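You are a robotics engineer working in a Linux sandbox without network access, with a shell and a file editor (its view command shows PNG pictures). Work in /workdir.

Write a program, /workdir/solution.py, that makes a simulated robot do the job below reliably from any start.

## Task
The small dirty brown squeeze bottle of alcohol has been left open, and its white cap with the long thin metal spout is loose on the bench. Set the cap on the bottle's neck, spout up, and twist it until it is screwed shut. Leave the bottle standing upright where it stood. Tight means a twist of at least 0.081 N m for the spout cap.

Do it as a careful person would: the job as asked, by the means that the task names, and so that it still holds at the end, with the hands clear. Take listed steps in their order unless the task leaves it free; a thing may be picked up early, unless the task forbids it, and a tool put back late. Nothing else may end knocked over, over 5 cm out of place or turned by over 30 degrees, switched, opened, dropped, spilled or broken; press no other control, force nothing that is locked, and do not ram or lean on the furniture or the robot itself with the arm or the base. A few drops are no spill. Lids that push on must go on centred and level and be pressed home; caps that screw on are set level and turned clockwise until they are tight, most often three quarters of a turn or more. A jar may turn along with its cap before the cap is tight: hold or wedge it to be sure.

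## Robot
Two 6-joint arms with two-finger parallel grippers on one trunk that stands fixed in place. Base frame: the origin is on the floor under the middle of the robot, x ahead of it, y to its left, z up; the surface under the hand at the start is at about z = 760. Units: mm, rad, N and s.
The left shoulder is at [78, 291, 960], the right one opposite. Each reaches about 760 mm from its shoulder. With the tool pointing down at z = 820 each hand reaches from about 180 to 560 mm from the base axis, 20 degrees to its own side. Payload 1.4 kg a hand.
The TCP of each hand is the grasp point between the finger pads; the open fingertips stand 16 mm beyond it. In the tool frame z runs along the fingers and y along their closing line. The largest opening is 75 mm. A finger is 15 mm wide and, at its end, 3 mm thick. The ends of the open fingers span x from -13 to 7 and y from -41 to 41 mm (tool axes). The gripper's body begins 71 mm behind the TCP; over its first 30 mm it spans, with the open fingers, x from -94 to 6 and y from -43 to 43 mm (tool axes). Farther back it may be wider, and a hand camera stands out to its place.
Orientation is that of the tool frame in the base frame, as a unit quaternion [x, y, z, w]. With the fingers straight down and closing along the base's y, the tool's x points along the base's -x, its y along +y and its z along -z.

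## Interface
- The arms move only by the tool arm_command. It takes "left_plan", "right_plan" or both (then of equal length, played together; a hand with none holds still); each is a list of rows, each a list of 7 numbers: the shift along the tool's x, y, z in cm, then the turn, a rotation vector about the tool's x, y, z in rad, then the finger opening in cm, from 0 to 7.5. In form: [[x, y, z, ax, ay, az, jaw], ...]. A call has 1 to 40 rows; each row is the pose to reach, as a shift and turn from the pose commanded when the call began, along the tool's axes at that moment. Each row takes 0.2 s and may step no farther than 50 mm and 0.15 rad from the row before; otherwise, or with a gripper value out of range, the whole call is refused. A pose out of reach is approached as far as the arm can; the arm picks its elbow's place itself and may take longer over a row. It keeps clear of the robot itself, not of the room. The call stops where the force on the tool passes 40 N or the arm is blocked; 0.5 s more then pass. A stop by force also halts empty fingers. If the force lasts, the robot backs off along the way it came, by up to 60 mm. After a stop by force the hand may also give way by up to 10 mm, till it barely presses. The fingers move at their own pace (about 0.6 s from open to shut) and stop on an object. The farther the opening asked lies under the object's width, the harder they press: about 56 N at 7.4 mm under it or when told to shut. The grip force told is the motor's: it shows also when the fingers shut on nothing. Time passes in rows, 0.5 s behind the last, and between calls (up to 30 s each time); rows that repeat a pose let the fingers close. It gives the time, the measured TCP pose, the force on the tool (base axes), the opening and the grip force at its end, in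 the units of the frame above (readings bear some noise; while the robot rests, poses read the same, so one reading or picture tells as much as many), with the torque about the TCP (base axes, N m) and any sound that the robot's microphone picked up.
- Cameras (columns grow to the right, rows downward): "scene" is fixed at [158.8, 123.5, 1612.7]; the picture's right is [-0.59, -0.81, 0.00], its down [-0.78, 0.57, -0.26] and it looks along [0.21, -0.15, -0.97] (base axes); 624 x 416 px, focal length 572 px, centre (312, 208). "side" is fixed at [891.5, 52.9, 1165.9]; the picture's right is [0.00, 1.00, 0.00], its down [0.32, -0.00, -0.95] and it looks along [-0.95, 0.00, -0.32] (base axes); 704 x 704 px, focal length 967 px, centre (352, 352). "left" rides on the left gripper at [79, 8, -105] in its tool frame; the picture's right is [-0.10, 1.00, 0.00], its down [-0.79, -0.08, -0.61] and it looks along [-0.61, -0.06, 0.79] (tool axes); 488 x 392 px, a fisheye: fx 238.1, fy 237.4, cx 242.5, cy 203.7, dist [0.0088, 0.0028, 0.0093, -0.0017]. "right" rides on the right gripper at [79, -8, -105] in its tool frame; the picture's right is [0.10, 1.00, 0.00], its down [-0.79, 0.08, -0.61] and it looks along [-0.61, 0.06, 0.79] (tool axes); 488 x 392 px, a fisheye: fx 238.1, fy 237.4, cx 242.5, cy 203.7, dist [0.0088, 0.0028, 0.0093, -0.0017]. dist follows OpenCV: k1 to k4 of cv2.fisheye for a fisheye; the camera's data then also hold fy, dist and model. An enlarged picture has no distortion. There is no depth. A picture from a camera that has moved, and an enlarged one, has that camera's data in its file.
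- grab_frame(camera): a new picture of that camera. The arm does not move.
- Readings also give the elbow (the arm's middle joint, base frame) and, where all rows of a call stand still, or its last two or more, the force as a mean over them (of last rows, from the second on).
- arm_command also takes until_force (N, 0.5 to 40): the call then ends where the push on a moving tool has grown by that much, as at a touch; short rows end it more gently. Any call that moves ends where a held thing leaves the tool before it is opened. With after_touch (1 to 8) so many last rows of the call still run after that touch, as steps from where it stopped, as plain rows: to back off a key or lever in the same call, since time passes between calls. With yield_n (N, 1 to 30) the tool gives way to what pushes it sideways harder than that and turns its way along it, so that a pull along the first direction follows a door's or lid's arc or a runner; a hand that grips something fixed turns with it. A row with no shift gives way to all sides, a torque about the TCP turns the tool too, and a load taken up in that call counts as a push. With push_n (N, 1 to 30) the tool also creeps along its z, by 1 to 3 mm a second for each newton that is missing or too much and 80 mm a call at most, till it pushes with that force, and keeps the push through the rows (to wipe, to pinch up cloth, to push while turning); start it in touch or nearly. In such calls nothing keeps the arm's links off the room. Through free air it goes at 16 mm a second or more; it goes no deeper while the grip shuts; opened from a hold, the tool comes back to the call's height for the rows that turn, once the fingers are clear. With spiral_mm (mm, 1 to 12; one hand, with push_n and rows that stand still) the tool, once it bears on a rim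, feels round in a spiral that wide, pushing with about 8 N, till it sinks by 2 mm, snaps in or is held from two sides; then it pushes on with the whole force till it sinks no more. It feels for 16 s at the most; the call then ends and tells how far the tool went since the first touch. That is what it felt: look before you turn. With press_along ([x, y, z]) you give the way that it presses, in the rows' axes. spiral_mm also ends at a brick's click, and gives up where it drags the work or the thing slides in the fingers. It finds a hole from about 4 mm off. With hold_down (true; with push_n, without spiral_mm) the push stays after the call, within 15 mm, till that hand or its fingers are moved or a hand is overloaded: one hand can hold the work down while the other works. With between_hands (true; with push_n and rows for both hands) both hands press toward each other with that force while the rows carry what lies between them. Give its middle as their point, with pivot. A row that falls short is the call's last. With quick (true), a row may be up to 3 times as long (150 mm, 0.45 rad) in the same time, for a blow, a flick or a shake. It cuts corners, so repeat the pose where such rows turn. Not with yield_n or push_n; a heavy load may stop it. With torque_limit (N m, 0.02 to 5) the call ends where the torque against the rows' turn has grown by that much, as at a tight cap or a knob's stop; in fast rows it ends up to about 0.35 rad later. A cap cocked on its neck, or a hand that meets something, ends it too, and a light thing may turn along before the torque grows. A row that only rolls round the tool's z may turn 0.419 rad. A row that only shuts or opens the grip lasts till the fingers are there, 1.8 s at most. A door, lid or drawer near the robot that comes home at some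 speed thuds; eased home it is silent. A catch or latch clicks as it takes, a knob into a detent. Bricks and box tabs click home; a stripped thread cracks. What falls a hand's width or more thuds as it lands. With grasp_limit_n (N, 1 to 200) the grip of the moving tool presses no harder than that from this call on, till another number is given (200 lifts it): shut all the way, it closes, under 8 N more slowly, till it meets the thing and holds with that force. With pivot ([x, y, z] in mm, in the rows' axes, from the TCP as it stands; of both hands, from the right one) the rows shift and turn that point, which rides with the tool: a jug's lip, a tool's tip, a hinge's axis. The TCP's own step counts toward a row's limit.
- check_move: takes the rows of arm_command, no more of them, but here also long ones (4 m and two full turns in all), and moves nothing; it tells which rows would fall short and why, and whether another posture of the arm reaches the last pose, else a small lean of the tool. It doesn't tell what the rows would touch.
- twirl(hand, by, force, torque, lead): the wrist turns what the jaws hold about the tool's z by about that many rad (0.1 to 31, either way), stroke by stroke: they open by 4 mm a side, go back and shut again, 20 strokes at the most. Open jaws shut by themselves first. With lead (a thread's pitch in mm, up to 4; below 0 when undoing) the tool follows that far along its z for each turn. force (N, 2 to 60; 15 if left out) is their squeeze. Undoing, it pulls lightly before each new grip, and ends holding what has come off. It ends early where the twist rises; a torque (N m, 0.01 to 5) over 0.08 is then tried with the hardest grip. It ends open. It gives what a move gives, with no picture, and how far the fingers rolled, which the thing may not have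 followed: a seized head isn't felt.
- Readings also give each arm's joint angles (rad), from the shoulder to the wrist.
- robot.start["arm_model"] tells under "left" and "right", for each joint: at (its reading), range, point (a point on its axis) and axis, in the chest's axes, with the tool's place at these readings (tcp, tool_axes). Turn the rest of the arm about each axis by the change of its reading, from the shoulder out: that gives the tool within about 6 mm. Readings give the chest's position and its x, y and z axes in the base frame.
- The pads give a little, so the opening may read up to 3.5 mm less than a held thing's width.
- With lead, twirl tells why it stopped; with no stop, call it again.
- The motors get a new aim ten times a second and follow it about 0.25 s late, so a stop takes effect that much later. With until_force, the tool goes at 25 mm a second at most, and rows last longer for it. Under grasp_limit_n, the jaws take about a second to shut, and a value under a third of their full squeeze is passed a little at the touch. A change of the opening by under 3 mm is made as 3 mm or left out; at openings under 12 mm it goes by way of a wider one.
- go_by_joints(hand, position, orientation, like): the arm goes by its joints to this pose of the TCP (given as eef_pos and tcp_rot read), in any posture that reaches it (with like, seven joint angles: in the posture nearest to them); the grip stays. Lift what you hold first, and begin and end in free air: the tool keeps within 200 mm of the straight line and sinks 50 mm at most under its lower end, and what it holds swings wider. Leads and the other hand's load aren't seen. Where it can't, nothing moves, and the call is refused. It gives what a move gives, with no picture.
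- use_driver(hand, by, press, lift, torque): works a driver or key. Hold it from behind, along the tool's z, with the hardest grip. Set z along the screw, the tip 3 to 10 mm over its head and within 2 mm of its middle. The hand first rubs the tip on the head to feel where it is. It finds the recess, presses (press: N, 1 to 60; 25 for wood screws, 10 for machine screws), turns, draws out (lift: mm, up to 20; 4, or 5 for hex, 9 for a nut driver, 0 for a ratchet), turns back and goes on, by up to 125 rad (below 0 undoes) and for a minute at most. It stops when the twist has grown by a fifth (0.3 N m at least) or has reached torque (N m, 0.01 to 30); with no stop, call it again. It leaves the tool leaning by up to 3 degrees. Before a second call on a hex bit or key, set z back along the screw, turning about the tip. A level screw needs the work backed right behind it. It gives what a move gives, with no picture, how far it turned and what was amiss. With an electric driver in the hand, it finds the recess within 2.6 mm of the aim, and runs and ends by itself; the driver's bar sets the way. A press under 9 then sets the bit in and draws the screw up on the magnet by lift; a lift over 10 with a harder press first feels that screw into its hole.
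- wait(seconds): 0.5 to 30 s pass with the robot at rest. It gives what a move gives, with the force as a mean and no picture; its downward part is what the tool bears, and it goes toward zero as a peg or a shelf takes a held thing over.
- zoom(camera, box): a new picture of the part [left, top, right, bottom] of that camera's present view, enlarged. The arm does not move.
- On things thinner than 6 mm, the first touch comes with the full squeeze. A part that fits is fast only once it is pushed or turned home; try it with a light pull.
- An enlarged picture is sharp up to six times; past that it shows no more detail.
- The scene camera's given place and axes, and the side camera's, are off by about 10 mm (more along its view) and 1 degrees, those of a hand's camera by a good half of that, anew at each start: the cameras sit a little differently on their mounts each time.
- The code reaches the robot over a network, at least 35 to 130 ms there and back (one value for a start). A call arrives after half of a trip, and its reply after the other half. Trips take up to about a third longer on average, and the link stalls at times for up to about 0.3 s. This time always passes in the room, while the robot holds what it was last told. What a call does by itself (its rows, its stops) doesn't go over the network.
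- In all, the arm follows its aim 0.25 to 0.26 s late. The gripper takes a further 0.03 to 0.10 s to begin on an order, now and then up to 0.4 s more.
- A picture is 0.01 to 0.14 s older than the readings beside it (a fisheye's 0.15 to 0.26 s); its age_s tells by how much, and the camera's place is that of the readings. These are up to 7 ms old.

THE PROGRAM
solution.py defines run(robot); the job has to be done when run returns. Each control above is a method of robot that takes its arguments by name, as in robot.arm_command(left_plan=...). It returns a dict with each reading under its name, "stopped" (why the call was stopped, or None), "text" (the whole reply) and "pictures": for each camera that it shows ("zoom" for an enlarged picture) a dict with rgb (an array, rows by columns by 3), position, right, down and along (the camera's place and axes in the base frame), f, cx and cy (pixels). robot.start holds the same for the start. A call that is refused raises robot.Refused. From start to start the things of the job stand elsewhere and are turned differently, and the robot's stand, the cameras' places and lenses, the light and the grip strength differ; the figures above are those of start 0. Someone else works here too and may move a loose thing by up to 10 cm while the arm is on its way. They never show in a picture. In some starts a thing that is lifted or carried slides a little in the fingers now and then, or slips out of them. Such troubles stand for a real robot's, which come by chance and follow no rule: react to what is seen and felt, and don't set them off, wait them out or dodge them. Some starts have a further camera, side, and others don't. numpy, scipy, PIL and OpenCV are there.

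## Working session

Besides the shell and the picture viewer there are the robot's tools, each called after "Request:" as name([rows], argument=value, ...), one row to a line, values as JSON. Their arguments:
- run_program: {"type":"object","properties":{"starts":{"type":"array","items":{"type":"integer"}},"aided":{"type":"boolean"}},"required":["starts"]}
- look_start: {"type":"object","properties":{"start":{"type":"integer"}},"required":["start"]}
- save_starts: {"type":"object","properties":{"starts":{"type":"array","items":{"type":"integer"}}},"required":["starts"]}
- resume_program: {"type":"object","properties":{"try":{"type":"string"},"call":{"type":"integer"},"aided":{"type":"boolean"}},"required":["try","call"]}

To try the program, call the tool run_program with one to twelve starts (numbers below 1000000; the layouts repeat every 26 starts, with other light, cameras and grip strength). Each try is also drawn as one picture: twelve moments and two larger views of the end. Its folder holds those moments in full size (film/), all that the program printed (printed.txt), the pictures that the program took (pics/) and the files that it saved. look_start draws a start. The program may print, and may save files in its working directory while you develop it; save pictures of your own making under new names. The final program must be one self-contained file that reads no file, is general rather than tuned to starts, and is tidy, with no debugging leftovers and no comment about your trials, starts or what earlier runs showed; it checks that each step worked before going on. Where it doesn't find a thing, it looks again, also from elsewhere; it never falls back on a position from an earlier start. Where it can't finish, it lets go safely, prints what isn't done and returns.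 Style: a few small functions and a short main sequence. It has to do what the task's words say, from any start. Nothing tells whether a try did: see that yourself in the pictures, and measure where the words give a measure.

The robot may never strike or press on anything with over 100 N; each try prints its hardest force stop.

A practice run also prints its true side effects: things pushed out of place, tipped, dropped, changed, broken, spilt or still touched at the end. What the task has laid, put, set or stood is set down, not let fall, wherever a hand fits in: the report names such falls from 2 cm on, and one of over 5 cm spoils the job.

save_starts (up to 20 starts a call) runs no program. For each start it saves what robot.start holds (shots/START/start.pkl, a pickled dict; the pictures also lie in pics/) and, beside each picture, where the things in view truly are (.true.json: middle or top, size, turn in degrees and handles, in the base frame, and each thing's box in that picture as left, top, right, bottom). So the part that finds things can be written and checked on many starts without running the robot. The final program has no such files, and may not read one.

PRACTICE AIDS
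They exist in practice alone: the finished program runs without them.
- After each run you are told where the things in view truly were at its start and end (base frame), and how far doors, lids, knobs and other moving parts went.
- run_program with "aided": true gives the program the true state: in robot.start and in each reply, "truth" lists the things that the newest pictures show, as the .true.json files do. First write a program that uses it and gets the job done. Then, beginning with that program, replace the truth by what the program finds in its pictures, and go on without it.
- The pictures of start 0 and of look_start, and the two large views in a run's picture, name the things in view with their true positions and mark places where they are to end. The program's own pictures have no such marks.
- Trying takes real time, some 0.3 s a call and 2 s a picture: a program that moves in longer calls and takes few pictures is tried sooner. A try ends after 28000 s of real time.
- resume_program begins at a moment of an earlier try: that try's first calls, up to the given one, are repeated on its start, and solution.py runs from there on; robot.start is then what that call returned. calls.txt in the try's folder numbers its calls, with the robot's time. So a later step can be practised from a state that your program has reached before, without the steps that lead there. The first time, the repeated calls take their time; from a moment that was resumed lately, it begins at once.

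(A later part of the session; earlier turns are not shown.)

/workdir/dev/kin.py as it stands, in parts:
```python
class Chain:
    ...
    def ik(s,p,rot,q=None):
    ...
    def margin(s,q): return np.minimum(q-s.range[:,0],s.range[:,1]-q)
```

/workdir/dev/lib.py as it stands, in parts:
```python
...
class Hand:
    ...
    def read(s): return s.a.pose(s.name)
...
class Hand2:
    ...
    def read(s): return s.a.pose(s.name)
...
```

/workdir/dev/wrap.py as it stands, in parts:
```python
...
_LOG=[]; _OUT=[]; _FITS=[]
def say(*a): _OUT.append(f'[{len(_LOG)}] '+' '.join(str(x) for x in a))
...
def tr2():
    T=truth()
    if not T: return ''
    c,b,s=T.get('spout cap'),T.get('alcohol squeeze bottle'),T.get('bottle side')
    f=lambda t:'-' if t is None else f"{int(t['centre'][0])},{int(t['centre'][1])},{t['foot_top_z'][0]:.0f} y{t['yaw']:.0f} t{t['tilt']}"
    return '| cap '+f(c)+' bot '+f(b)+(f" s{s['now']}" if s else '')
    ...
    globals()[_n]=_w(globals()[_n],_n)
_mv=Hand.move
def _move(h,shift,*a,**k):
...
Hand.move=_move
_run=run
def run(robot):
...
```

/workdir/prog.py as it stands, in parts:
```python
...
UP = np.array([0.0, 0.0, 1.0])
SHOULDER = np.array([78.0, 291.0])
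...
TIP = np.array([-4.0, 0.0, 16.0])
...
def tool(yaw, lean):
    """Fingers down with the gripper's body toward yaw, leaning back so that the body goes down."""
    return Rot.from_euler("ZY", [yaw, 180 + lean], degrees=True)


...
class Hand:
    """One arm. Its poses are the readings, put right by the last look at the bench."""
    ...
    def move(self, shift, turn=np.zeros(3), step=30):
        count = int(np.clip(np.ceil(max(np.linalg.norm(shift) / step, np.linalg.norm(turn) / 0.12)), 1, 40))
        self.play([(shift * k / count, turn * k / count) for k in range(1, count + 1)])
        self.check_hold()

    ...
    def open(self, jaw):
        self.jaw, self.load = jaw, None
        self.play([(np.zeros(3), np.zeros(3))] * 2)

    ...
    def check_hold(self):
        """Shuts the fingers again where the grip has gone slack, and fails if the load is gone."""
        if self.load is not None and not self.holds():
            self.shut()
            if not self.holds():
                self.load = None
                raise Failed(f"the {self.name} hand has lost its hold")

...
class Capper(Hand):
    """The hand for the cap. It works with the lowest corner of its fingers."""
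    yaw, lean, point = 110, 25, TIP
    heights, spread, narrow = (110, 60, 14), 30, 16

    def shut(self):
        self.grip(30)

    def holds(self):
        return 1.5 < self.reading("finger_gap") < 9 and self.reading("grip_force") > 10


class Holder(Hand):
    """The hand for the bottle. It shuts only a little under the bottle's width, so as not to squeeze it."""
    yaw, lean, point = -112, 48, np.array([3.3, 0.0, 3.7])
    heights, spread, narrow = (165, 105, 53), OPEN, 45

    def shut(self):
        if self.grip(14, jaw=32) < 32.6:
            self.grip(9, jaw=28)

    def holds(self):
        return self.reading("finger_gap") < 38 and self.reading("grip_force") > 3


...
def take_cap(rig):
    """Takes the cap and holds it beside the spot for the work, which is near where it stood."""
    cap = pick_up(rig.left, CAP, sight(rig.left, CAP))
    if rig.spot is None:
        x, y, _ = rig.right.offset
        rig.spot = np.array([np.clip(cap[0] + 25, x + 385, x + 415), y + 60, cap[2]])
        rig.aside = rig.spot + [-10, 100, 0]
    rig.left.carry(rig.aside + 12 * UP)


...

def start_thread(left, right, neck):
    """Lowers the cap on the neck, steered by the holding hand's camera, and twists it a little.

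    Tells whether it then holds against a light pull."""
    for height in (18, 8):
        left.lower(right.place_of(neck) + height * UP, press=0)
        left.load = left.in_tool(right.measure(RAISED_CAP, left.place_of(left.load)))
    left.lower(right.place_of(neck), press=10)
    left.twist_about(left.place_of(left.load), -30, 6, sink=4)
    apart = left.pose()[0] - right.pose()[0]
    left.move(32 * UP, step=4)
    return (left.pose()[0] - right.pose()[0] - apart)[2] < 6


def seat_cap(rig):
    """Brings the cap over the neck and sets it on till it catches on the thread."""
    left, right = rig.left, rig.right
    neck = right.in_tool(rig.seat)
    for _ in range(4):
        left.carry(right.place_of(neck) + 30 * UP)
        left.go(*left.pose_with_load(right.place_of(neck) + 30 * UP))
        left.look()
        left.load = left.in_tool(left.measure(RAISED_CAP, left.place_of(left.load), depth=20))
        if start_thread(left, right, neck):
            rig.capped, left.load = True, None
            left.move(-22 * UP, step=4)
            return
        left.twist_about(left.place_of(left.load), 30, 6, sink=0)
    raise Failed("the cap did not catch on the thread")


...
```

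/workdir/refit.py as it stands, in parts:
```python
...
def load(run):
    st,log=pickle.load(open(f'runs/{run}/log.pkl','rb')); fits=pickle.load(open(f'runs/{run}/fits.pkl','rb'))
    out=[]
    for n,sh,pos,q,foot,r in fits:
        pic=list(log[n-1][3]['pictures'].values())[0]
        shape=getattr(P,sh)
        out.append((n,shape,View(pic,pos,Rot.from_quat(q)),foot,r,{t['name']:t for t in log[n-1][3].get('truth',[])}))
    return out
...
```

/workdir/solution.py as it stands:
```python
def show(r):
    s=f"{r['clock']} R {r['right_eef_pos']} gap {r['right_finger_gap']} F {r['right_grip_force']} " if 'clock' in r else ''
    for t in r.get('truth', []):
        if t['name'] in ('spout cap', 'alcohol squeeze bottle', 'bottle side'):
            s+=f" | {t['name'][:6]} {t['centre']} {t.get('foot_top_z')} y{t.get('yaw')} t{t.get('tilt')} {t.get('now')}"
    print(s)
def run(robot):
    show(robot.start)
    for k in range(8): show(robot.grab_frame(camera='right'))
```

```bash
cd /workdir; grep -n -A24 "== steady_bottle" runs/051_start555019/trace.txt | cut -c1-190 | head -40; python3 - <<'E'
import pickle,numpy as np
st,log=pickle.load(open('runs/051_start555019/log.pkl','rb'))
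for i,(n,t,k,r,_) in enumerate(log):
    if 95<i<135 and 'left_plan' in k:
        T={t['name']:t for t in r.get('truth',[])}
        print(i+1,np.round(k['left_plan'][-1][:3],2),r['left_eef_pos'],r['left_contact_force'],r['right_eef_pos'][2],T.get('spout cap',{}).get('foot_top_z'))
E
```

```text
67:[81] ===== steady_bottle | cap 413,159,773 y108 t1 bot 416,51,761 y-19 t0 s1.0
68-[83] look r True dp [  1.  -14.5  -1.2] dq [1.  0.5 2.5]
69-[84] fit BOTTLE [414.5  45.2 760. ] d=[-1.7 -0.8  1.3] s=0.54 | cap 413,159,773 y108 t1 bot 418,52,760 y-19 t0 s1.0
70-[84] fit BOTTLE [414.5  45.2 760. ] d=[-1.7 -0.8  1.3] s=0.54 | cap 413,159,773 y108 t1 bot 418,52,760 y-19 t0 s1.0
71-[84] ===== seat_cap | cap 413,159,773 y108 t1 bot 418,52,760 y-19 t0 s1.0
72-[88] carry l n=4 e=[2.5 1.1 0.5] | cap 420,55,878 y95 t0 bot 418,52,760 y-19 t0 s1.0
73-[90] look l True dp [-6.4 -8.2 -1.5] dq [ 0.4 -4.7  1. ]
74-[91] fit RAISED_CAP [416.2  48.4 876. ] d=[ 0.   0.7 -1.1] s=0.47 | cap 419,54,878 y95 t0 bot 418,52,760 y-19 t0 s1.0
75-[91] fit RAISED_CAP [416.2  48.4 876. ] d=[ 0.   0.7 -1.1] s=0.47 | cap 419,54,878 y95 t0 bot 418,52,760 y-19 t0 s1.0
76-[98] lower l n=7 e=[-0.5 -0.4  0.7] F=[-0.2 -0.4  2.6] | cap 417,50,869 y95 t0 bot 418,53,760 y-19 t0 s1.0
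77-[99] fit RAISED_CAP [414.2  44.3 866.8] d=[ 0.2 -0.8  1.1] s=0.52 | cap 417,50,869 y95 t0 bot 418,53,760 y-19 t0 s1.0
78-[99] fit RAISED_CAP [414.2  44.3 866.8] d=[ 0.2 -0.8  1.1] s=0.52 | cap 417,50,869 y95 t0 bot 418,53,760 y-19 t0 s1.0
79-[104] lower l n=5 e=[-0.5 -0.1  0.5] F=[-1.9  0.6  1.5] | cap 416,51,857 y95 t0 bot 418,53,760 y-19 t1 s1.0
80-[105] fit RAISED_CAP [413.4  44.6 855.7] d=[-0.7 -1.3  0.2] s=0.53 | cap 416,51,857 y95 t0 bot 418,53,760 y-19 t1 s1.0
81-[105] fit RAISED_CAP [413.4  44.6 855.7] d=[-0.7 -1.3  0.2] s=0.53 | cap 416,51,857 y95 t0 bot 418,53,760 y-19 t1 s1.0
82-[114] lower l n=9 e=[ 0.  -0.9 -0.6] F=[ 4.2 -0.6  6.1] | cap 418,53,847 y95 t0 bot 418,53,760 y-18 t1 s1.0
83-[115] twist False tip [ 1.   3.  16.3] Tz 0.06 | cap 418,54,847 y69 t1 bot 418,53,760 y-19 t0 s1.1
84-[116]    ! ['left hand out of reach, approached as far as the arm can: row 3 (row 3: joint 4 at its end (1 is at the shoulder); short by 5.0 mm'] | cap 418,54,847 y69 t1 bot 418,53,760 y-
85-[116] pull 0.3 | cap 418,54,847 y69 t1 bot 418,53,760 y-19 t0 s1.1
86-[117] ===== screw_cap | cap 417,54,847 y69 t1 bot 418,53,760 y-18 t0 s1.1
87-[119] fit RAISED_CAP [414.5  47.7 850.1] d=[0.  2.5 3.1] s=0.74 | cap 418,53,847 y70 t0 bot 418,53,760 y-18 t0 s1.0
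88-[119] fit RAISED_CAP [414.5  47.7 850.1] d=[0.  2.5 3.1] s=0.74 | cap 418,53,847 y70 t0 bot 418,53,760 y-18 t0 s1.0
89-[122] settle l n=3 e=[-0.5 -1.   0.7]
90-[123] grip l 18.0 37.0 | cap 417,53,847 y70 t0 bot 418,53,760 y-18 t0 s1.0
91-[124] twist False tip [1.  1.8 0.9] Tz 0.04 | cap 418,56,848 y41 t1 bot 419,55,761 y-18 t1 s1.1
--
163:[229] ===== steady_bottle | cap 420,59,844 y172 t0 bot 420,59,760 y-31 t0 s0.5
164-[231] look r True dp [  1.1 -14.7  -0.5] dq [1.1 0.5 2.4]
165-[232] fit CAPPED_BOTTLE [416.8  52.7 758.3] d=[0.1 1.3 0. ] s=0.46 | cap 420,59,844 y172 t0 bot 420,59,760 y-31 t0 s0.5
166-[232] fit CAPPED_BOTTLE [416.8  52.7 758.3] d=[0.1 1.3 0. ] s=0.46 | cap 420,59,844 y172 t0 bot 420,59,760 y-31 t0 s0.5
167-[234] look l True dp [-6.2 -6.9 -0.9] dq [ 0.3 -4.9  1. ]
168-[238] settle l n=4 e=[-0.3 -0.   0.4]
169-[238] ===== snug_cap | cap 420,60,844 y172 t0 bot 420,60,760 y-31 t0 s0.5
170-[240] fit RAISED_CAP [418.2  56.9 842.6] d=[ 1.5  4.2 -2.6] s=0.62 | cap 420,60,844 y172 t0 bot 420,60,760 y-31 t0 s0.5
171-[240] fit RAISED_CAP [418.2  56.9 842.6] d=[ 1.5  4.2 -2.6] s=0.62 | cap 420,60,844 y172 t0 bot 420,60,760 y-31 t0 s0.5
172-[243] settle l n=3 e=[ 0.7 -0.6  1.2]
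173-[244] grip l 19.2 37.1 | cap 420,60,844 y173 t0 bot 420,60,760 y-31 t0 s0.5
174-[245] twist False tip [-0.1  0.4 -2.4] Tz 0.30 | cap 421,61,844 y170 t1 bot 421,61,760 y-32 t0 s0.6
175-[248] fit RAISED_CAP [417.3  56.3 843.5] d=[-0.9 -0.6  0.9] s=0.76 | cap 420,61,844 y172 t0 bot 420,61,760 y-31 t0 s0.5
176-[248] fit RAISED_CAP [417.3  56.3 843.5] d=[-0.9 -0.6  0.9] s=0.76 | cap 420,61,844 y172 t0 bot 420,61,760 y-31 t0 s0.5
97 [-0.13 -0.01  0.16] [421.5, 56.3, 899.6] [0.3, 0.3, 1.7] 815.2 [871.0, 916.0]
98 [-0.14  0.01  0.16] [421.0, 56.8, 897.1] [-0.2, -0.4, 2.6] 815.2 [869.0, 913.0]
100 [-0.19  0.01  0.13] [421.4, 57.2, 896.1] [-0.9, -0.4, 1.8] 815.2 [867.0, 912.0]
101 [-0.16  0.02  0.15] [421.8, 58.0, 893.0] [0.8, -0.2, 1.3] 815.2 [864.0, 909.0]
102 [-0.1   0.03  0.18] [420.0, 58.0, 890.1] [-0.1, 0.5, 0.7] 815.2 [861.0, 906.0]
103 [-0.13 -0.1   0.16] [420.9, 58.2, 888.4] [-1.4, 0.3, 1.9] 815.2 [860.0, 905.0]
104 [-0.1  -0.04  0.17] [421.1, 58.2, 885.8] [-1.9, 0.6, 1.5] 815.2 [857.0, 902.0]
106 [-0.19 -0.05  0.13] [422.1, 58.0, 883.9] [-0.6, 0.9, 0.9] 815.2 [855.0, 900.0]
107 [-0.19  0.02  0.13] [421.9, 58.5, 882.3] [-0.6, -0.6, 0.8] 815.3 [853.0, 898.0]
108 [-0.16  0.    0.15] [421.9, 59.4, 880.7] [4.2, -1.6, 1.1] 815.2 [852.0, 897.0]
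109 [-0.11 -0.01  0.17] [422.0, 59.2, 878.5] [-0.3, -1.3, 2.3] 815.3 [850.0, 895.0]
110 [-0.12 -0.    0.16] [422.5, 60.2, 876.9] [0.5, -1.1, 2.2] 815.6 [848.0, 893.0]
111 [-0.05  0.02  0.2 ] [422.6, 59.9, 876.6] [2.1, 0.2, 2.7] 815.2 [847.0, 893.0]
112 [-0.08  0.03  0.18] [422.4, 59.5, 876.6] [3.7, -0.7, 4.2] 815.2 [847.0, 893.0]
113 [-0.11  0.03  0.17] [422.4, 59.5, 876.5] [2.8, -1.2, 5.2] 815.2 [847.0, 892.0]
114 [-0.11  0.03  0.17] [422.2, 59.4, 876.4] [4.2, -0.6, 6.1] 815.1 [847.0, 892.0]
115 [-0.12 -0.31  0.39] [424.3, 59.2, 880.3] [3.4, -0.8, 6.5] 815.1 [847.0, 892.0]
116 [ 1.44 -0.06 -2.86] [424.0, 59.2, 880.6] [-0.7, 2.0, 4.0] 815.1 [847.0, 892.0]
117 [-0.99  0.04  1.96] [423.3, 59.8, 879.5] [6.0, 0.4, 11.7] 815.1 [847.0, 892.0]
118 [0. 0. 0.] [420.6, 61.1, 853.8] [-1.7, 1.6, 2.1] 815.1 [847.0, 892.0]
120 [ 0.4  -0.19 -0.69] [419.9, 57.0, 848.2] [9.9, -2.6, -2.0] 815.1 [847.0, 892.0]
121 [ 0.34 -0.06 -1.22] [419.9, 59.3, 860.3] [6.0, -1.7, -0.3] 815.1 [847.0, 892.0]
122 [ 0.1  -0.14 -0.27] [422.2, 60.0, 863.1] [4.1, -2.0, -2.3] 815.1 [847.0, 892.0]
123 [0. 0. 0.] [422.4, 60.1, 862.9] [2.7, -0.6, -0.2] 815.2 [847.0, 892.0]
124 [-0.06 -0.22  0.3 ] [424.0, 60.1, 868.7] [-1.7, 0.7, 0.7] 816.2 [848.0, 893.0]
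125 [0. 0. 0.] [424.5, 59.8, 868.3] [-2.6, 1.6, 1.2] 816.2 [848.0, 893.0]
126 [0.04 0.14 0.51] [419.9, 57.8, 854.3] [-0.3, -0.5, -1.0] 815.8 [847.0, 893.0]
128 [-0.19 -0.1  -0.55] [423.7, 62.3, 858.0] [8.2, -3.2, -1.4] 815.8 [847.0, 893.0]
129 [0. 0. 0.] [423.1, 62.4, 858.5] [-2.0, 0.0, -1.0] 816.2 [848.0, 893.0]
130 [-0.06 -0.16  0.3 ] [424.5, 61.4, 864.7] [-8.3, 2.4, 0.4] 817.5 [849.0, 894.0]
131 [0. 0. 0.] [425.3, 61.4, 863.8] [-2.3, 0.7, -0.5] 817.2 [848.0, 894.0]
132 [-0.06  0.25  0.44] [422.5, 61.2, 852.3] [7.9, -1.9, -1.8] 816.3 [847.0, 893.0]
134 [ 0.09  0.06 -0.58] [422.1, 62.9, 856.8] [2.1, -0.8, -2.0] 816.2 [847.0, 893.0]
135 [ 0.05 -0.01 -0.2 ] [421.3, 63.9, 856.9] [2.1, -0.6, -0.9] 816.2 [847.0, 893.0]
```

```bash
cd /workdir; grep -c "out of reach" runs/03[3-9]*/trace.txt runs/051*/trace.txt | grep -v ":0"; grep -h "out of reach" runs/03[3-9]*/trace.txt runs/051*/trace.txt | cut -c1-150 | head -20; cat > jl.py <<'E'
import pickle,sys,glob,numpy as np,re
np.set_printoptions(precision=2,suppress=True,linewidth=200)
first=True
for d in sorted(sum([glob.glob(f'runs/{a}*') for a in sys.argv[1:]],[])):
    if not glob.glob(d+'/log.pkl'): continue
    st,log=pickle.load(open(d+'/log.pkl','rb'))
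    tr=open(d+'/trace.txt').read()
    g=lambda s:[int(x) for x in re.findall(r'\[(\d+)\] ===== '+s,tr)]
    if not g('seat_cap') or not g('put_back'): continue
    a,b=g('seat_cap')[0],g('take_anew')[0]-4
    s=d[5:].ljust(18)
    for h,lo,hi in (('left',a+3,b),('right',g('take_bottle')[0]+3,len(log)-5)):
        m=st['arm_model'][h]; J=m['joints'] if isinstance(m,dict) and 'joints' in m else m
        R=np.array([j['range'] for j in J])
        if first: print(h,R.tolist())
        Q=np.array([r[h+'_joint angles'] for n,t,k,r,_ in log[lo:hi] if h+'_plan' in k])
        s+=f' {h[0]} lo {(Q-R[:,0]).min(0)[3:].round(2)} hi {(R[:,1]-Q).min(0)[3:].round(2)}'
    first=False
    print(s)
E
python3 jl.py 036 037 038 051
```

```text
runs/033_start29/trace.txt:1
runs/033_start55/trace.txt:1
runs/037_start81/trace.txt:1
runs/051_start555019/trace.txt:1
[311]    ! ['right hand out of reach, approached as far as the arm can: row 11 (row 11: joint 4 at its end (1 is at the shoulder); short by 10.'] | ca
[295]    ! ['right hand out of reach, approached as far as the arm can: row 12 (row 12: joint 4 at its end (1 is at the shoulder); short by 28.'] | ca
[305]    ! ['right hand out of reach, approached as far as the arm can: row 11 (row 11: joint 4 at its end (1 is at the shoulder); short by 10.'] | ca
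[116]    ! ['left hand out of reach, approached as far as the arm can: row 3 (row 3: joint 4 at its end (1 is at the shoulder); short by 5.0 mm'] | caTraceback (most recent call last):
  File "/workdir/jl.py", line 14, in <module>
    R=np.array([j['range'] for j in J])
                ~^^^^^^^^^
TypeError: string indices must be integers, not 'str'
```

```bash
cd /workdir; python3 - <<'E'
import pickle
st,log=pickle.load(open('runs/051_start555019/log.pkl','rb'))
print(st['arm_model']['left'])
for i in (110,114,115,116,117,124,130,200):
    r=log[i][3]; print(i+1,r.get('left_joint angles'),r.get('left_elbow'))
print(log[115][3]['text'][:700])
E
cat dev/kin.py | head -60
```

```text
{'at': [0.76603, 0.29322, 0.0, 1.40464, 1.45159, 1.5783, 0.76358], 'range': [[-2.58309, 3.01942], [-1.53589, 2.05949], [0.0, 0.0], [0.03491, 3.05433], [-1.53589, 1.53589], [0.03491, 3.10669], [-2.05949, 2.05949]], 'point': [[60.0, 300.0, -40.9], [74.4, 286.1, 0.0], [74.4, 286.1, 0.0], [129.4, 233.2, 252.7], [310.0, 59.4, 281.2], [338.1, 32.5, 206.9], [309.6, 60.3, 171.9]], 'axis': [[0.0, 0.0, -1.0], [0.6933, 0.7206, 0.0], [0.0, 0.0, 0.0], [0.6933, 0.7206, 0.0], [0.6933, 0.7206, 0.0], [0.7206, -0.6933, -0.008], [0.0006, -0.0109, 0.9999]], 'slides': [False, False, False, False, False, False, False], 'tcp': [265.5, 61.8, 40.9], 'tool_axes': [[-1.0, 0.0025, 0.0006], [0.0025, 0.9999, 0.0109], [-0.0006, 0.0109, -0.9999]]}
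111 [0.319, 0.707, 0.0, 1.433, 1.059, 1.107, 1.595] [242.1, 240.1, 1161.0]
115 [0.335, 1.059, 0.0, 0.819, 1.548, 1.115, 1.054] [296.0, 217.8, 1088.9]
116 [0.335, 1.061, 0.0, 0.815, 1.553, 1.114, 1.054] [296.0, 217.8, 1088.9]
117 [0.333, 1.025, 0.0, 0.887, 1.496, 1.107, 1.054] [292.1, 220.0, 1097.0]
118 [0.34, 1.061, 0.0, 0.916, 1.45, 1.131, 1.047] [296.2, 216.9, 1088.8]
125 [0.344, 1.065, 0.0, 0.843, 1.511, 1.145, 1.059] [296.0, 216.0, 1088.0]
131 [0.339, 1.077, 0.0, 0.838, 1.508, 1.143, 1.051] [297.9, 215.9, 1085.0]
201 [0.3, 0.724, 0.0, 1.478, 1.007, 1.1, 1.595] [245.9, 242.2, 1158.0]
clock: 129.2
left_eef_pos: [424.0, 59.2, 880.6]
left_tcp_rot: [-0.37, 0.891, -0.083, -0.25]
left_contact_force: [-0.7, 2.0, 4.0]
left_torque: [0.12, -0.1, -0.01]
left_finger_gap: 3.1
left_grip_force: 27.7
left_joint angles: [0.335, 1.061, 0.0, 0.815, 1.553, 1.114, 1.054]
left_elbow: [296.0, 217.8, 1088.9]
left hand out of reach, approached as far as the arm can: row 3 (row 3: joint 4 at its end (1 is at the shoulder); short by 5.0 mm and 0.0 rad)
right_eef_pos: [415.7, 57.0, 815.1]
right_tcp_rot: [0.524, 0.753, 0.227, -0.327]
right_contact_force: [-3.2, -1.6, 1.5]
right_torque: [-0.05, -0.02, 0.04]
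right_finger_gap: 33.8
right_grip_force: 11.1
right_joint angles: [0.483, 0.983, 0.0, 1.4, 0.6
class Chain:
    def __init__(s,m,chest):
        k=[i for i,r in enumerate(m['range']) if r[1]>r[0]]; s.k=k
        s.at=np.array(m['at'])[k]; s.range=np.array(m['range'])[k]
        s.point=np.array(m['point'])[k]+chest; s.axis=np.array(m['axis'])[k]
        s.axis/=np.linalg.norm(s.axis,axis=1)[:,None]
        s.tcp=np.array(m['tcp'])+chest; s.rot=Rot.from_matrix(np.array(m['tool_axes']).T)
    def fk(s,q,links=False):
        Rm=np.eye(3); t=np.zeros(3); J=[]
        for p,a,d in zip(s.point,s.axis,q-s.at):
            J.append((Rm@p+t,Rm@a))
            r=cv2.Rodrigues(a*d)[0]
            t=t+Rm@(p-r@p); Rm=Rm@r
        P=Rm@s.tcp+t
        Jm=np.array([[*np.cross(a,P-p),*a] for p,a in J]).T
        if links: return J
        return P,Rot.from_matrix(Rm)*s.rot,Jm
    def ik(s,p,rot,q=None):
        q=s.at.copy() if q is None else q.copy()
        W=np.array([1,1,1,200,200,200.])
        for i in range(60):
            P,Q,J=s.fk(q)
            e=np.r_[p-P,(rot*Q.inv()).as_rotvec()]*W
            if np.linalg.norm(e)<0.01: break
            J=J*W[:,None]
            d=np.linalg.solve(J.T@J+30*np.eye(6),J.T@e)
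            q=q+d*min(1,0.3/np.abs(d).max())
        return q,np.linalg.norm(e)
    def margin(s,q): return np.minimum(q-s.range[:,0],s.range[:,1]-q)
```

```bash
cd /workdir; sed -i "s/m=st\['arm_model'\]\[h\].*/m=st['arm_model'][h]/; s/R=np.array(\[j\['range'\] for j in J\])/R=np.array(m['range'])/" jl.py; python3 jl.py 036 037 038 051 033 034; grep -h "seat_cap\|find cap\|look r" runs/051_start555019/trace.txt | head -12 | cut -c1-150
```

```text
left [[-2.58309, 3.01942], [-1.53589, 2.05949], [0.0, 0.0], [0.03491, 3.05433], [-1.53589, 1.53589], [0.03491, 3.10669], [-2.05949, 2.05949]]
right [[-2.58309, 3.01942], [-1.53589, 2.05949], [0.0, 0.0], [0.03491, 3.05433], [-1.53589, 1.53589], [0.03491, 3.10669], [-2.05949, 2.05949]]
033_start29        l lo [1.26 2.22 1.08 3.13] hi [1.2  0.3  1.92 0.42] r lo [0.71 2.3  0.6  3.73] hi [1.62 0.39 2.37 0.35]
033_start4         l lo [1.11 2.32 1.1  3.16] hi [1.31 0.17 1.91 0.4 ] r lo [0.92 2.32 0.6  3.69] hi [1.83 0.52 2.39 0.37]
033_start55        l lo [1.24 2.22 1.08 3.18] hi [1.21 0.31 1.93 0.36] r lo [0.83 2.37 0.56 3.72] hi [1.67 0.45 2.39 0.32]
033_start56        l lo [1.18 2.31 1.1  3.22] hi [1.3  0.23 1.92 0.34] r lo [0.78 2.4  0.61 3.64] hi [1.92 0.4  2.39 0.43]
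033_start62        l lo [1.06 2.42 1.13 3.13] hi [1.38 0.13 1.89 0.44] r lo [1.38 1.99 0.66 3.65] hi [1.26 0.89 2.35 0.38]
033_start66        l lo [1.18 2.34 1.05 3.14] hi [1.29 0.2  1.96 0.42] r lo [1.4  1.98 0.53 3.72] hi [1.32 0.88 2.4  0.3 ]
033_start68        l lo [1.   2.46 1.12 3.13] hi [1.44 0.08 1.9  0.45] r lo [1.47 1.91 0.63 3.7 ] hi [1.26 0.93 2.33 0.31]
033_start73        l lo [1.1  2.4  1.09 3.16] hi [1.35 0.13 1.92 0.4 ] r lo [1.33 2.   0.65 3.58] hi [1.19 0.84 2.36 0.38]
034_start52        l lo [1.32 2.31 1.05 3.1 ] hi [1.23 0.29 1.95 0.44] r lo [1.01 2.29 0.6  2.82] hi [1.1  0.06 1.45 0.39]
034_start53        l lo [1.27 2.31 1.06 3.03] hi [1.28 0.29 1.93 0.53] r lo [1.06 2.06 0.64 2.86] hi [0.96 0.18 1.52 0.38]
034_start54        l lo [1.26 2.27 1.08 3.24] hi [1.24 0.27 1.95 0.3 ] r lo [1.12 2.15 0.64 2.8 ] hi [0.98 0.22 1.52 0.39]
034_start57        l lo [1.1  2.38 1.13 3.16] hi [1.31 0.11 1.88 0.4 ] r lo [1.29 2.08 0.59 2.84] hi [1.   0.18 1.53 0.38]
034_start58        l lo [1.26 2.32 1.04 3.1 ] hi [1.26 0.25 1.96 0.46] r lo [1.26 2.11 0.61 2.82] hi [1.01 0.11 1.51 0.31]
034_start60        l lo [1.21 2.35 1.08 3.18] hi [1.28 0.2  1.94 0.38] r lo [1.23 2.07 0.61 2.85] hi [0.97 0.11 1.48 0.3 ]
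034_start64        l lo [1.18 2.35 1.08 3.11] hi [1.3  0.2  1.92 0.46] r lo [0.75 2.16 0.64 2.83] hi [0.95 0.12 1.53 0.32]
034_start65        l lo [1.11 2.33 1.1  3.13] hi [1.33 0.21 1.9  0.44] r lo [1.03 2.21 0.65 2.82] hi [1.02 0.11 1.5  0.35]
036_start1044      l lo [1.11 2.33 1.1  3.16] hi [1.32 0.18 1.91 0.41] r lo [0.85 2.42 0.63 3.63] hi [1.92 0.42 2.38 0.42]
036_start1049      l lo [1.23 2.28 1.06 3.13] hi [1.26 0.25 1.94 0.43] r lo [1.24 1.94 0.62 3.78] hi [1.23 0.82 2.37 0.25]
036_start1050      l lo [1.16 2.33 1.12 3.22] hi [1.31 0.2  1.9  0.33] r lo [1.38 2.08 0.64 3.59] hi [1.28 0.81 2.35 0.39]
037_start1049      l lo [1.25 2.28 1.07 2.8 ] hi [0.93 0.22 1.54 0.43] r lo [1.18 1.95 0.65 2.88] hi [0.98 0.16 1.53 0.29]
037_start1050      l lo [1.15 2.34 1.12 3.22] hi [1.32 0.19 1.91 0.34] r lo [1.43 2.06 0.65 3.61] hi [1.29 0.82 2.35 0.39]
037_start4         l lo [1.09 2.33 1.1  3.18] hi [1.33 0.17 1.91 0.39] r lo [0.92 2.26 0.6  3.69] hi [1.79 0.54 2.4  0.36]
037_start81        l lo [1.28 2.19 1.08 3.18] hi [1.18 0.33 1.93 0.35] r lo [0.57 2.44 0.56 3.64] hi [1.74 0.27 2.37 0.41]
037_start92        l lo [1.13 2.36 1.05 3.1 ] hi [1.32 0.17 1.95 0.47] r lo [1.34 2.06 0.59 3.69] hi [1.34 0.82 2.4  0.32]
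037_start93        l lo [1.17 2.29 1.04 3.22] hi [1.28 0.21 1.97 0.32] r lo [1.34 2.06 0.63 3.51] hi [1.21 0.85 2.35 0.42]
037_start94        l lo [1.04 2.42 1.12 3.13] hi [1.4  0.11 1.9  0.45] r lo [1.44 1.91 0.65 3.68] hi [1.26 0.9  2.33 0.35]
037_start99        l lo [1.11 2.37 1.09 3.16] hi [1.32 0.14 1.92 0.4 ] r lo [1.36 1.96 0.63 3.64] hi [1.16 0.87 2.36 0.35]
051_start1065      l lo [1.25 2.26 1.07 3.21] hi [1.23 0.27 1.95 0.35] r lo [1.51 1.89 0.58 3.56] hi [0.97 1.   2.36 0.3 ]
051_start555019    l lo [0.78 2.53 1.06 3.11] hi [ 1.56 -0.02  1.96  0.45] r lo [1.29 1.91 0.66 3.72] hi [1.16 0.84 2.33 0.28]
[10] look r True dp [  2.6 -13.7  -2.5] dq [-0.8  2.1  2.8]
[12] find cap [408.    4.2 760. ]
[38] look r True dp [ 1.1 -8.7  0.4] dq [ 1.5 -0.2  2.4]
[41] look r True dp [ 1.5 -8.4  2.5] dq [ 1.8 -0.1  2.3]
[46] look r True dp [ 1.7 -8.3  2.6] dq [ 1.7 -0.1  2.4]
[56] look r True dp [  1.5 -14.4   0. ] dq [1.2 0.4 2.3]
[72] look r True dp [  1.3 -14.5  -0.8] dq [1.  0.5 2.3]
[83] look r True dp [  1.  -14.5  -1.2] dq [1.  0.5 2.5]
[84] ===== seat_cap | cap 413,159,773 y108 t1 bot 418,52,760 y-19 t0 s1.0
[217] look r True dp [  0.7 -13.9  -1. ] dq [1.  0.5 2.4]
[223] look r True dp [  0.  -13.3  -1. ] dq [0.9 0.4 2.6]
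[231] look r True dp [  1.1 -14.7  -0.5] dq [1.1 0.5 2.4]
```

```bash
cd /workdir; cat > t28.py <<'E'
import pickle,numpy as np,cv2
from prog import *
exec(open('dev/kin.py').read())
np.set_printoptions(precision=2,suppress=True,linewidth=200)
st,log=pickle.load(open('runs/051_start555019/log.pkl','rb'))
C={h:Chain(st['arm_model'][h],np.array(st['chest position'])) for h in ('left','right')}
def pose(side,foot,height,yaw,lean,point):
    x,y=foot[:2]-SHOULDER*[1,side]
    r=tool(np.degrees(np.arctan2(y,x))+yaw,lean)
    return foot+height*UP-r.apply(point),r
q0=np.array([0.319,0.707,1.433,1.059,1.107,1.595])
for X,Y in ((385,60),(415,60),(415,80),(400,60)):
  for lean in (25,20):
    print('spot',X,Y,'lean',lean)
    for yaw in (125,120,115,110,90,85,80):
        o=[]
        for h in (83,101,131):
            p,r=pose(1,np.array([X,Y,760.]),h,yaw,lean,TIP)
            q,e=C['left'].ik(p,r,q0); m=C['left'].margin(q); o.append(f'{m[3]:.2f}/{m[5]:.2f}')
        print('   yaw',yaw,*o)
E
python3 t28.py; python3 - <<'E'
import json,glob
for s in sorted(glob.glob('/workdir/shots/*'),key=lambda s:int(s.split('/')[-1]))[:26]:
    T={}
    for f in glob.glob(s+'/pics/*.true.json'):
        j=json.load(open(f)); j=j if isinstance(j,list) else j.get('things',[])
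        T.update({t['name']:t for t in j})
    print(s.split('/')[-1],*[f"{n[:7]} {T[n]['centre'][:2]}" for n in ('spout cap','alcohol squeeze bottle','screwdriver rack') if n in T])
E
```

```text
spot 385 60 lean 25
   yaw 125 0.93/0.12 0.86/0.12 0.75/0.12
   yaw 120 0.86/0.23 0.80/0.23 0.69/0.23
   yaw 115 0.79/0.33 0.73/0.33 0.62/0.33
   yaw 110 0.73/0.43 0.67/0.43 0.56/0.43
   yaw 90 0.45/0.80 0.39/0.80 0.29/0.80
   yaw 85 0.38/0.88 0.33/0.88 0.23/0.88
   yaw 80 0.32/0.97 0.26/0.97 0.16/0.97
spot 385 60 lean 20
   yaw 125 0.86/0.10 0.79/0.10 0.68/0.10
   yaw 120 0.81/0.20 0.74/0.20 0.64/0.20
   yaw 115 0.76/0.30 0.69/0.30 0.58/0.30
   yaw 110 0.70/0.39 0.64/0.39 0.53/0.39
   yaw 90 0.48/0.76 0.42/0.76 0.32/0.76
   yaw 85 0.42/0.84 0.36/0.84 0.26/0.84
   yaw 80 0.37/0.92 0.31/0.92 0.20/0.92
spot 415 60 lean 25
   yaw 125 0.89/0.10 0.83/0.10 0.72/0.10
   yaw 120 0.83/0.20 0.77/0.20 0.66/0.20
   yaw 115 0.76/0.31 0.70/0.31 0.59/0.31
   yaw 110 0.69/0.41 0.63/0.41 0.52/0.41
   yaw 90 0.39/0.78 0.33/0.78 0.23/0.78
   yaw 85 0.31/0.87 0.26/0.87 0.15/0.87
   yaw 80 0.24/0.95 0.18/0.95 0.07/0.95
spot 415 60 lean 20
   yaw 125 0.83/0.08 0.76/0.08 0.65/0.08
   yaw 120 0.77/0.18 0.71/0.18 0.60/0.18
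   yaw 115 0.72/0.28 0.65/0.28 0.55/0.28
   yaw 110 0.66/0.37 0.60/0.37 0.49/0.37
   yaw 90 0.42/0.74 0.36/0.74 0.25/0.74
   yaw 85 0.35/0.82 0.30/0.82 0.19/0.82
   yaw 80 0.29/0.91 0.23/0.91 0.13/0.91
spot 415 80 lean 25
   yaw 125 0.91/0.11 0.85/0.11 0.74/0.11
   yaw 120 0.85/0.21 0.78/0.21 0.68/0.21
   yaw 115 0.78/0.31 0.72/0.31 0.61/0.31
   yaw 110 0.71/0.41 0.65/0.41 0.54/0.41
   yaw 90 0.42/0.78 0.36/0.78 0.26/0.78
   yaw 85 0.35/0.87 0.29/0.87 0.19/0.87
   yaw 80 0.28/0.96 0.22/0.96 0.12/0.96
spot 415 80 lean 20
   yaw 125 0.84/0.08 0.78/0.08 0.67/0.08
   yaw 120 0.79/0.18 0.73/0.18 0.62/0.18
   yaw 115 0.74/0.28 0.67/0.28 0.57/0.28
   yaw 110 0.68/0.38 0.62/0.38 0.51/0.38
   yaw 90 0.45/0.74 0.39/0.74 0.29/0.74
   yaw 85 0.39/0.83 0.33/0.83 0.23/0.83
   yaw 80 0.33/0.91 0.27/0.91 0.17/0.91
spot 400 60 lean 25
   yaw 125 0.91/0.11 0.85/0.11 0.74/0.11
   yaw 120 0.85/0.22 0.78/0.22 0.68/0.22
   yaw 115 0.78/0.32 0.72/0.32 0.61/0.32
   yaw 110 0.71/0.42 0.65/0.42 0.54/0.42
   yaw 90 0.42/0.79 0.37/0.79 0.26/0.79
   yaw 85 0.35/0.88 0.29/0.88 0.19/0.88
   yaw 80 0.28/0.96 0.22/0.96 0.12/0.96
spot 400 60 lean 20
   yaw 125 0.84/0.09 0.78/0.09 0.67/0.09
   yaw 120 0.79/0.19 0.73/0.19 0.62/0.19
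   yaw 115 0.74/0.29 0.67/0.29 0.57/0.29
   yaw 110 0.68/0.38 0.62/0.38 0.51/0.38
   yaw 90 0.45/0.75 0.39/0.75 0.29/0.75
   yaw 85 0.39/0.83 0.33/0.83 0.23/0.83
   yaw 80 0.33/0.92 0.27/0.92 0.17/0.92
0 spout c [360.0, 60.0] alcohol [403.0, 17.0] screwdr [545.0, 135.0]
1 spout c [360.0, -40.0] alcohol [415.0, -72.0] screwdr [545.0, 35.0]
2 spout c [360.0, -40.0] alcohol [451.0, -61.0] screwdr [545.0, 35.0]
3 spout c [410.0, -40.0] alcohol [464.0, -64.0] screwdr [595.0, 35.0]
4 spout c [410.0, 10.0] alcohol [519.0, -34.0] screwdr [595.0, 85.0]
5 spout c [360.0, 60.0] alcohol [399.0, -44.0] screwdr [545.0, 135.0]
6 spout c [360.0, 60.0] alcohol [405.0, -62.0] screwdr [545.0, 135.0]
7 spout c [410.0, -40.0] alcohol [510.0, -193.0] screwdr [595.0, 35.0]
8 spout c [360.0, -40.0] alcohol [413.0, -67.0] screwdr [545.0, 35.0]
9 spout c [360.0, -40.0] alcohol [445.0, -101.0] screwdr [545.0, 35.0]
10 spout c [360.0, 10.0] alcohol [459.0, -126.0] screwdr [545.0, 85.0]
11 spout c [410.0, 60.0] alcohol [441.0, -57.0] screwdr [595.0, 135.0]
12 spout c [360.0, 60.0] alcohol [418.0, 23.0] screwdr [545.0, 135.0]
13 spout c [460.0, 10.0] alcohol [482.0, -54.0] screwdr [645.0, 85.0]
14 spout c [360.0, -40.0] alcohol [433.0, -57.0] screwdr [545.0, 35.0]
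15 spout c [360.0, -40.0] alcohol [464.0, -200.0] screwdr [545.0, 35.0]
16 spout c [360.0, -40.0] alcohol [445.0, -69.0] screwdr [545.0, 35.0]
17 spout c [360.0, 10.0] alcohol [412.0, -9.0] screwdr [545.0, 85.0]
18 spout c [410.0, -40.0] alcohol [497.0, -229.0] screwdr [595.0, 35.0]
19 spout c [360.0, 10.0] alcohol [426.0, -66.0] screwdr [545.0, 85.0]
20 spout c [410.0, 60.0] alcohol [436.0, -95.0] screwdr [595.0, 135.0]
21 spout c [360.0, 60.0] alcohol [378.0, -40.0] screwdr [545.0, 135.0]
22 spout c [360.0, 10.0] alcohol [423.0, -181.0] screwdr [545.0, 85.0]
23 spout c [410.0, 10.0] alcohol [448.0, -132.0] screwdr [595.0, 85.0]
24 spout c [360.0, -40.0] alcohol [404.0, -156.0] screwdr [545.0, 35.0]
25 spout c [360.0, -40.0] alcohol [389.0, -109.0] screwdr [545.0, 35.0]
```

```bash
cd /workdir; python3 - <<'E'
s=open('prog.py').read()
def rep(a,b):
    global s
    assert s.count(a)==1,a
    s=s.replace(a,b)
rep("yaw, lean, point = 110, 25, TIP","yaw, lean, point = 115, 25, TIP")
rep("np.array([3.3, 0.0, 3.7])","np.array([3.3, 0.0, -8.0])")
rep("np.clip(cap[0] + 25, x + 385, x + 415)","np.clip(cap[0] - 10, x + 385, x + 415)")
rep('''    """Lowers the cap on the neck, steered by the holding hand's camera, and twists it a little.

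    Tells whether it then holds against a light pull."""
''','''    """Lowers the cap on the neck, steered by the holding hand's camera, and twists it a little."""
''')
rep('''    apart = left.pose()[0] - right.pose()[0]
    left.move(32 * UP, step=4)
    return (left.pose()[0] - right.pose()[0] - apart)[2] < 6
''','''

def has_caught(left, right):
    """Pulls lightly at the cap. Tells whether the hand on the bottle comes along, and then eases off."""
    cap, bottle = left.pose()[0][2], right.pose()[0][2]
    for _ in range(15):
        left.move(4 * UP)
        right.check_hold()
        if right.pose()[0][2] > bottle + 1.5:
            break
        if left.pose()[0][2] > cap + 20:
            return False
    for _ in range(8):
        if left.pose()[0][2] > cap + 1:
            left.move(-4 * UP)
    return True
''')
rep('''        if start_thread(left, right, neck):
            rig.capped, left.load = True, None
            left.move(-22 * UP, step=4)
            return
''','''        start_thread(left, right, neck)
        if has_caught(left, right):
            rig.capped, left.load = True, None
            return
''')
open('prog.py','w').write(s)
w=open('dev/wrap.py').read()
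a=w.index('_mv=Hand.move'); b=w.index('_run=run')
w=w[:a]+'''_hc=has_caught
def has_caught(l,r):
    n=len(_LOG); z=l.pose()[0][2],r.pose()[0][2]; ok=_hc(l,r)
    L=[(x[3]['left_eef_pos'][2]+l.offset[2]-z[0],x[3]['right_eef_pos'][2]+r.offset[2]-z[1]) for x in _LOG[n:]]
    say('pull',ok,' '.join(f'{a:.1f}/{b:.1f}' for a,b in L),tr2()); return ok
'''+w[b:]
open('dev/wrap.py','w').write(w)
E
cat prog.py dev/wrap.py > solution.py; python3 -c "import solution"; cat wander.py | head -40
```

```text
import pickle,sys,glob,numpy as np
from scipy.spatial.transform import Rotation as Rot
for d in sorted(sum([glob.glob(f'runs/{a}*') for a in sys.argv[1:]],[])):
    st,log=pickle.load(open(d+'/log.pkl','rb')); R=dict(st); out=[]; ref=None
    for i,(n,t,k,r,_) in enumerate(log):
        R.update(r)
        T={t['name']:t for t in r.get('truth',[])}
        b=T.get('alcohol squeeze bottle')
        if n!='arm_command' or not b: continue
        z=Rot.from_quat(R['right_tcp_rot']).apply([0,0,1]); z[2]=0; z/=np.linalg.norm(z)
        rel=(np.array(b['centre'])-R['right_eef_pos'])@z
        if 'right_plan' in k and 'grasp_limit_n' in k and k['right_plan'][0][6]>3 and (ref is None or opened): ref=rel; out.append('|'); opened=False
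        if 'right_plan' in k and k['right_plan'][0][6]>4: opened=True
        if 'torque_limit' in k: out.append(('s' if k['torque_limit']>0.15 else '')+('T' if 'torque' in (r['stopped'] or '') else '')+f'{rel-ref:.0f}')
    print(d[5:],' '.join(out))
```

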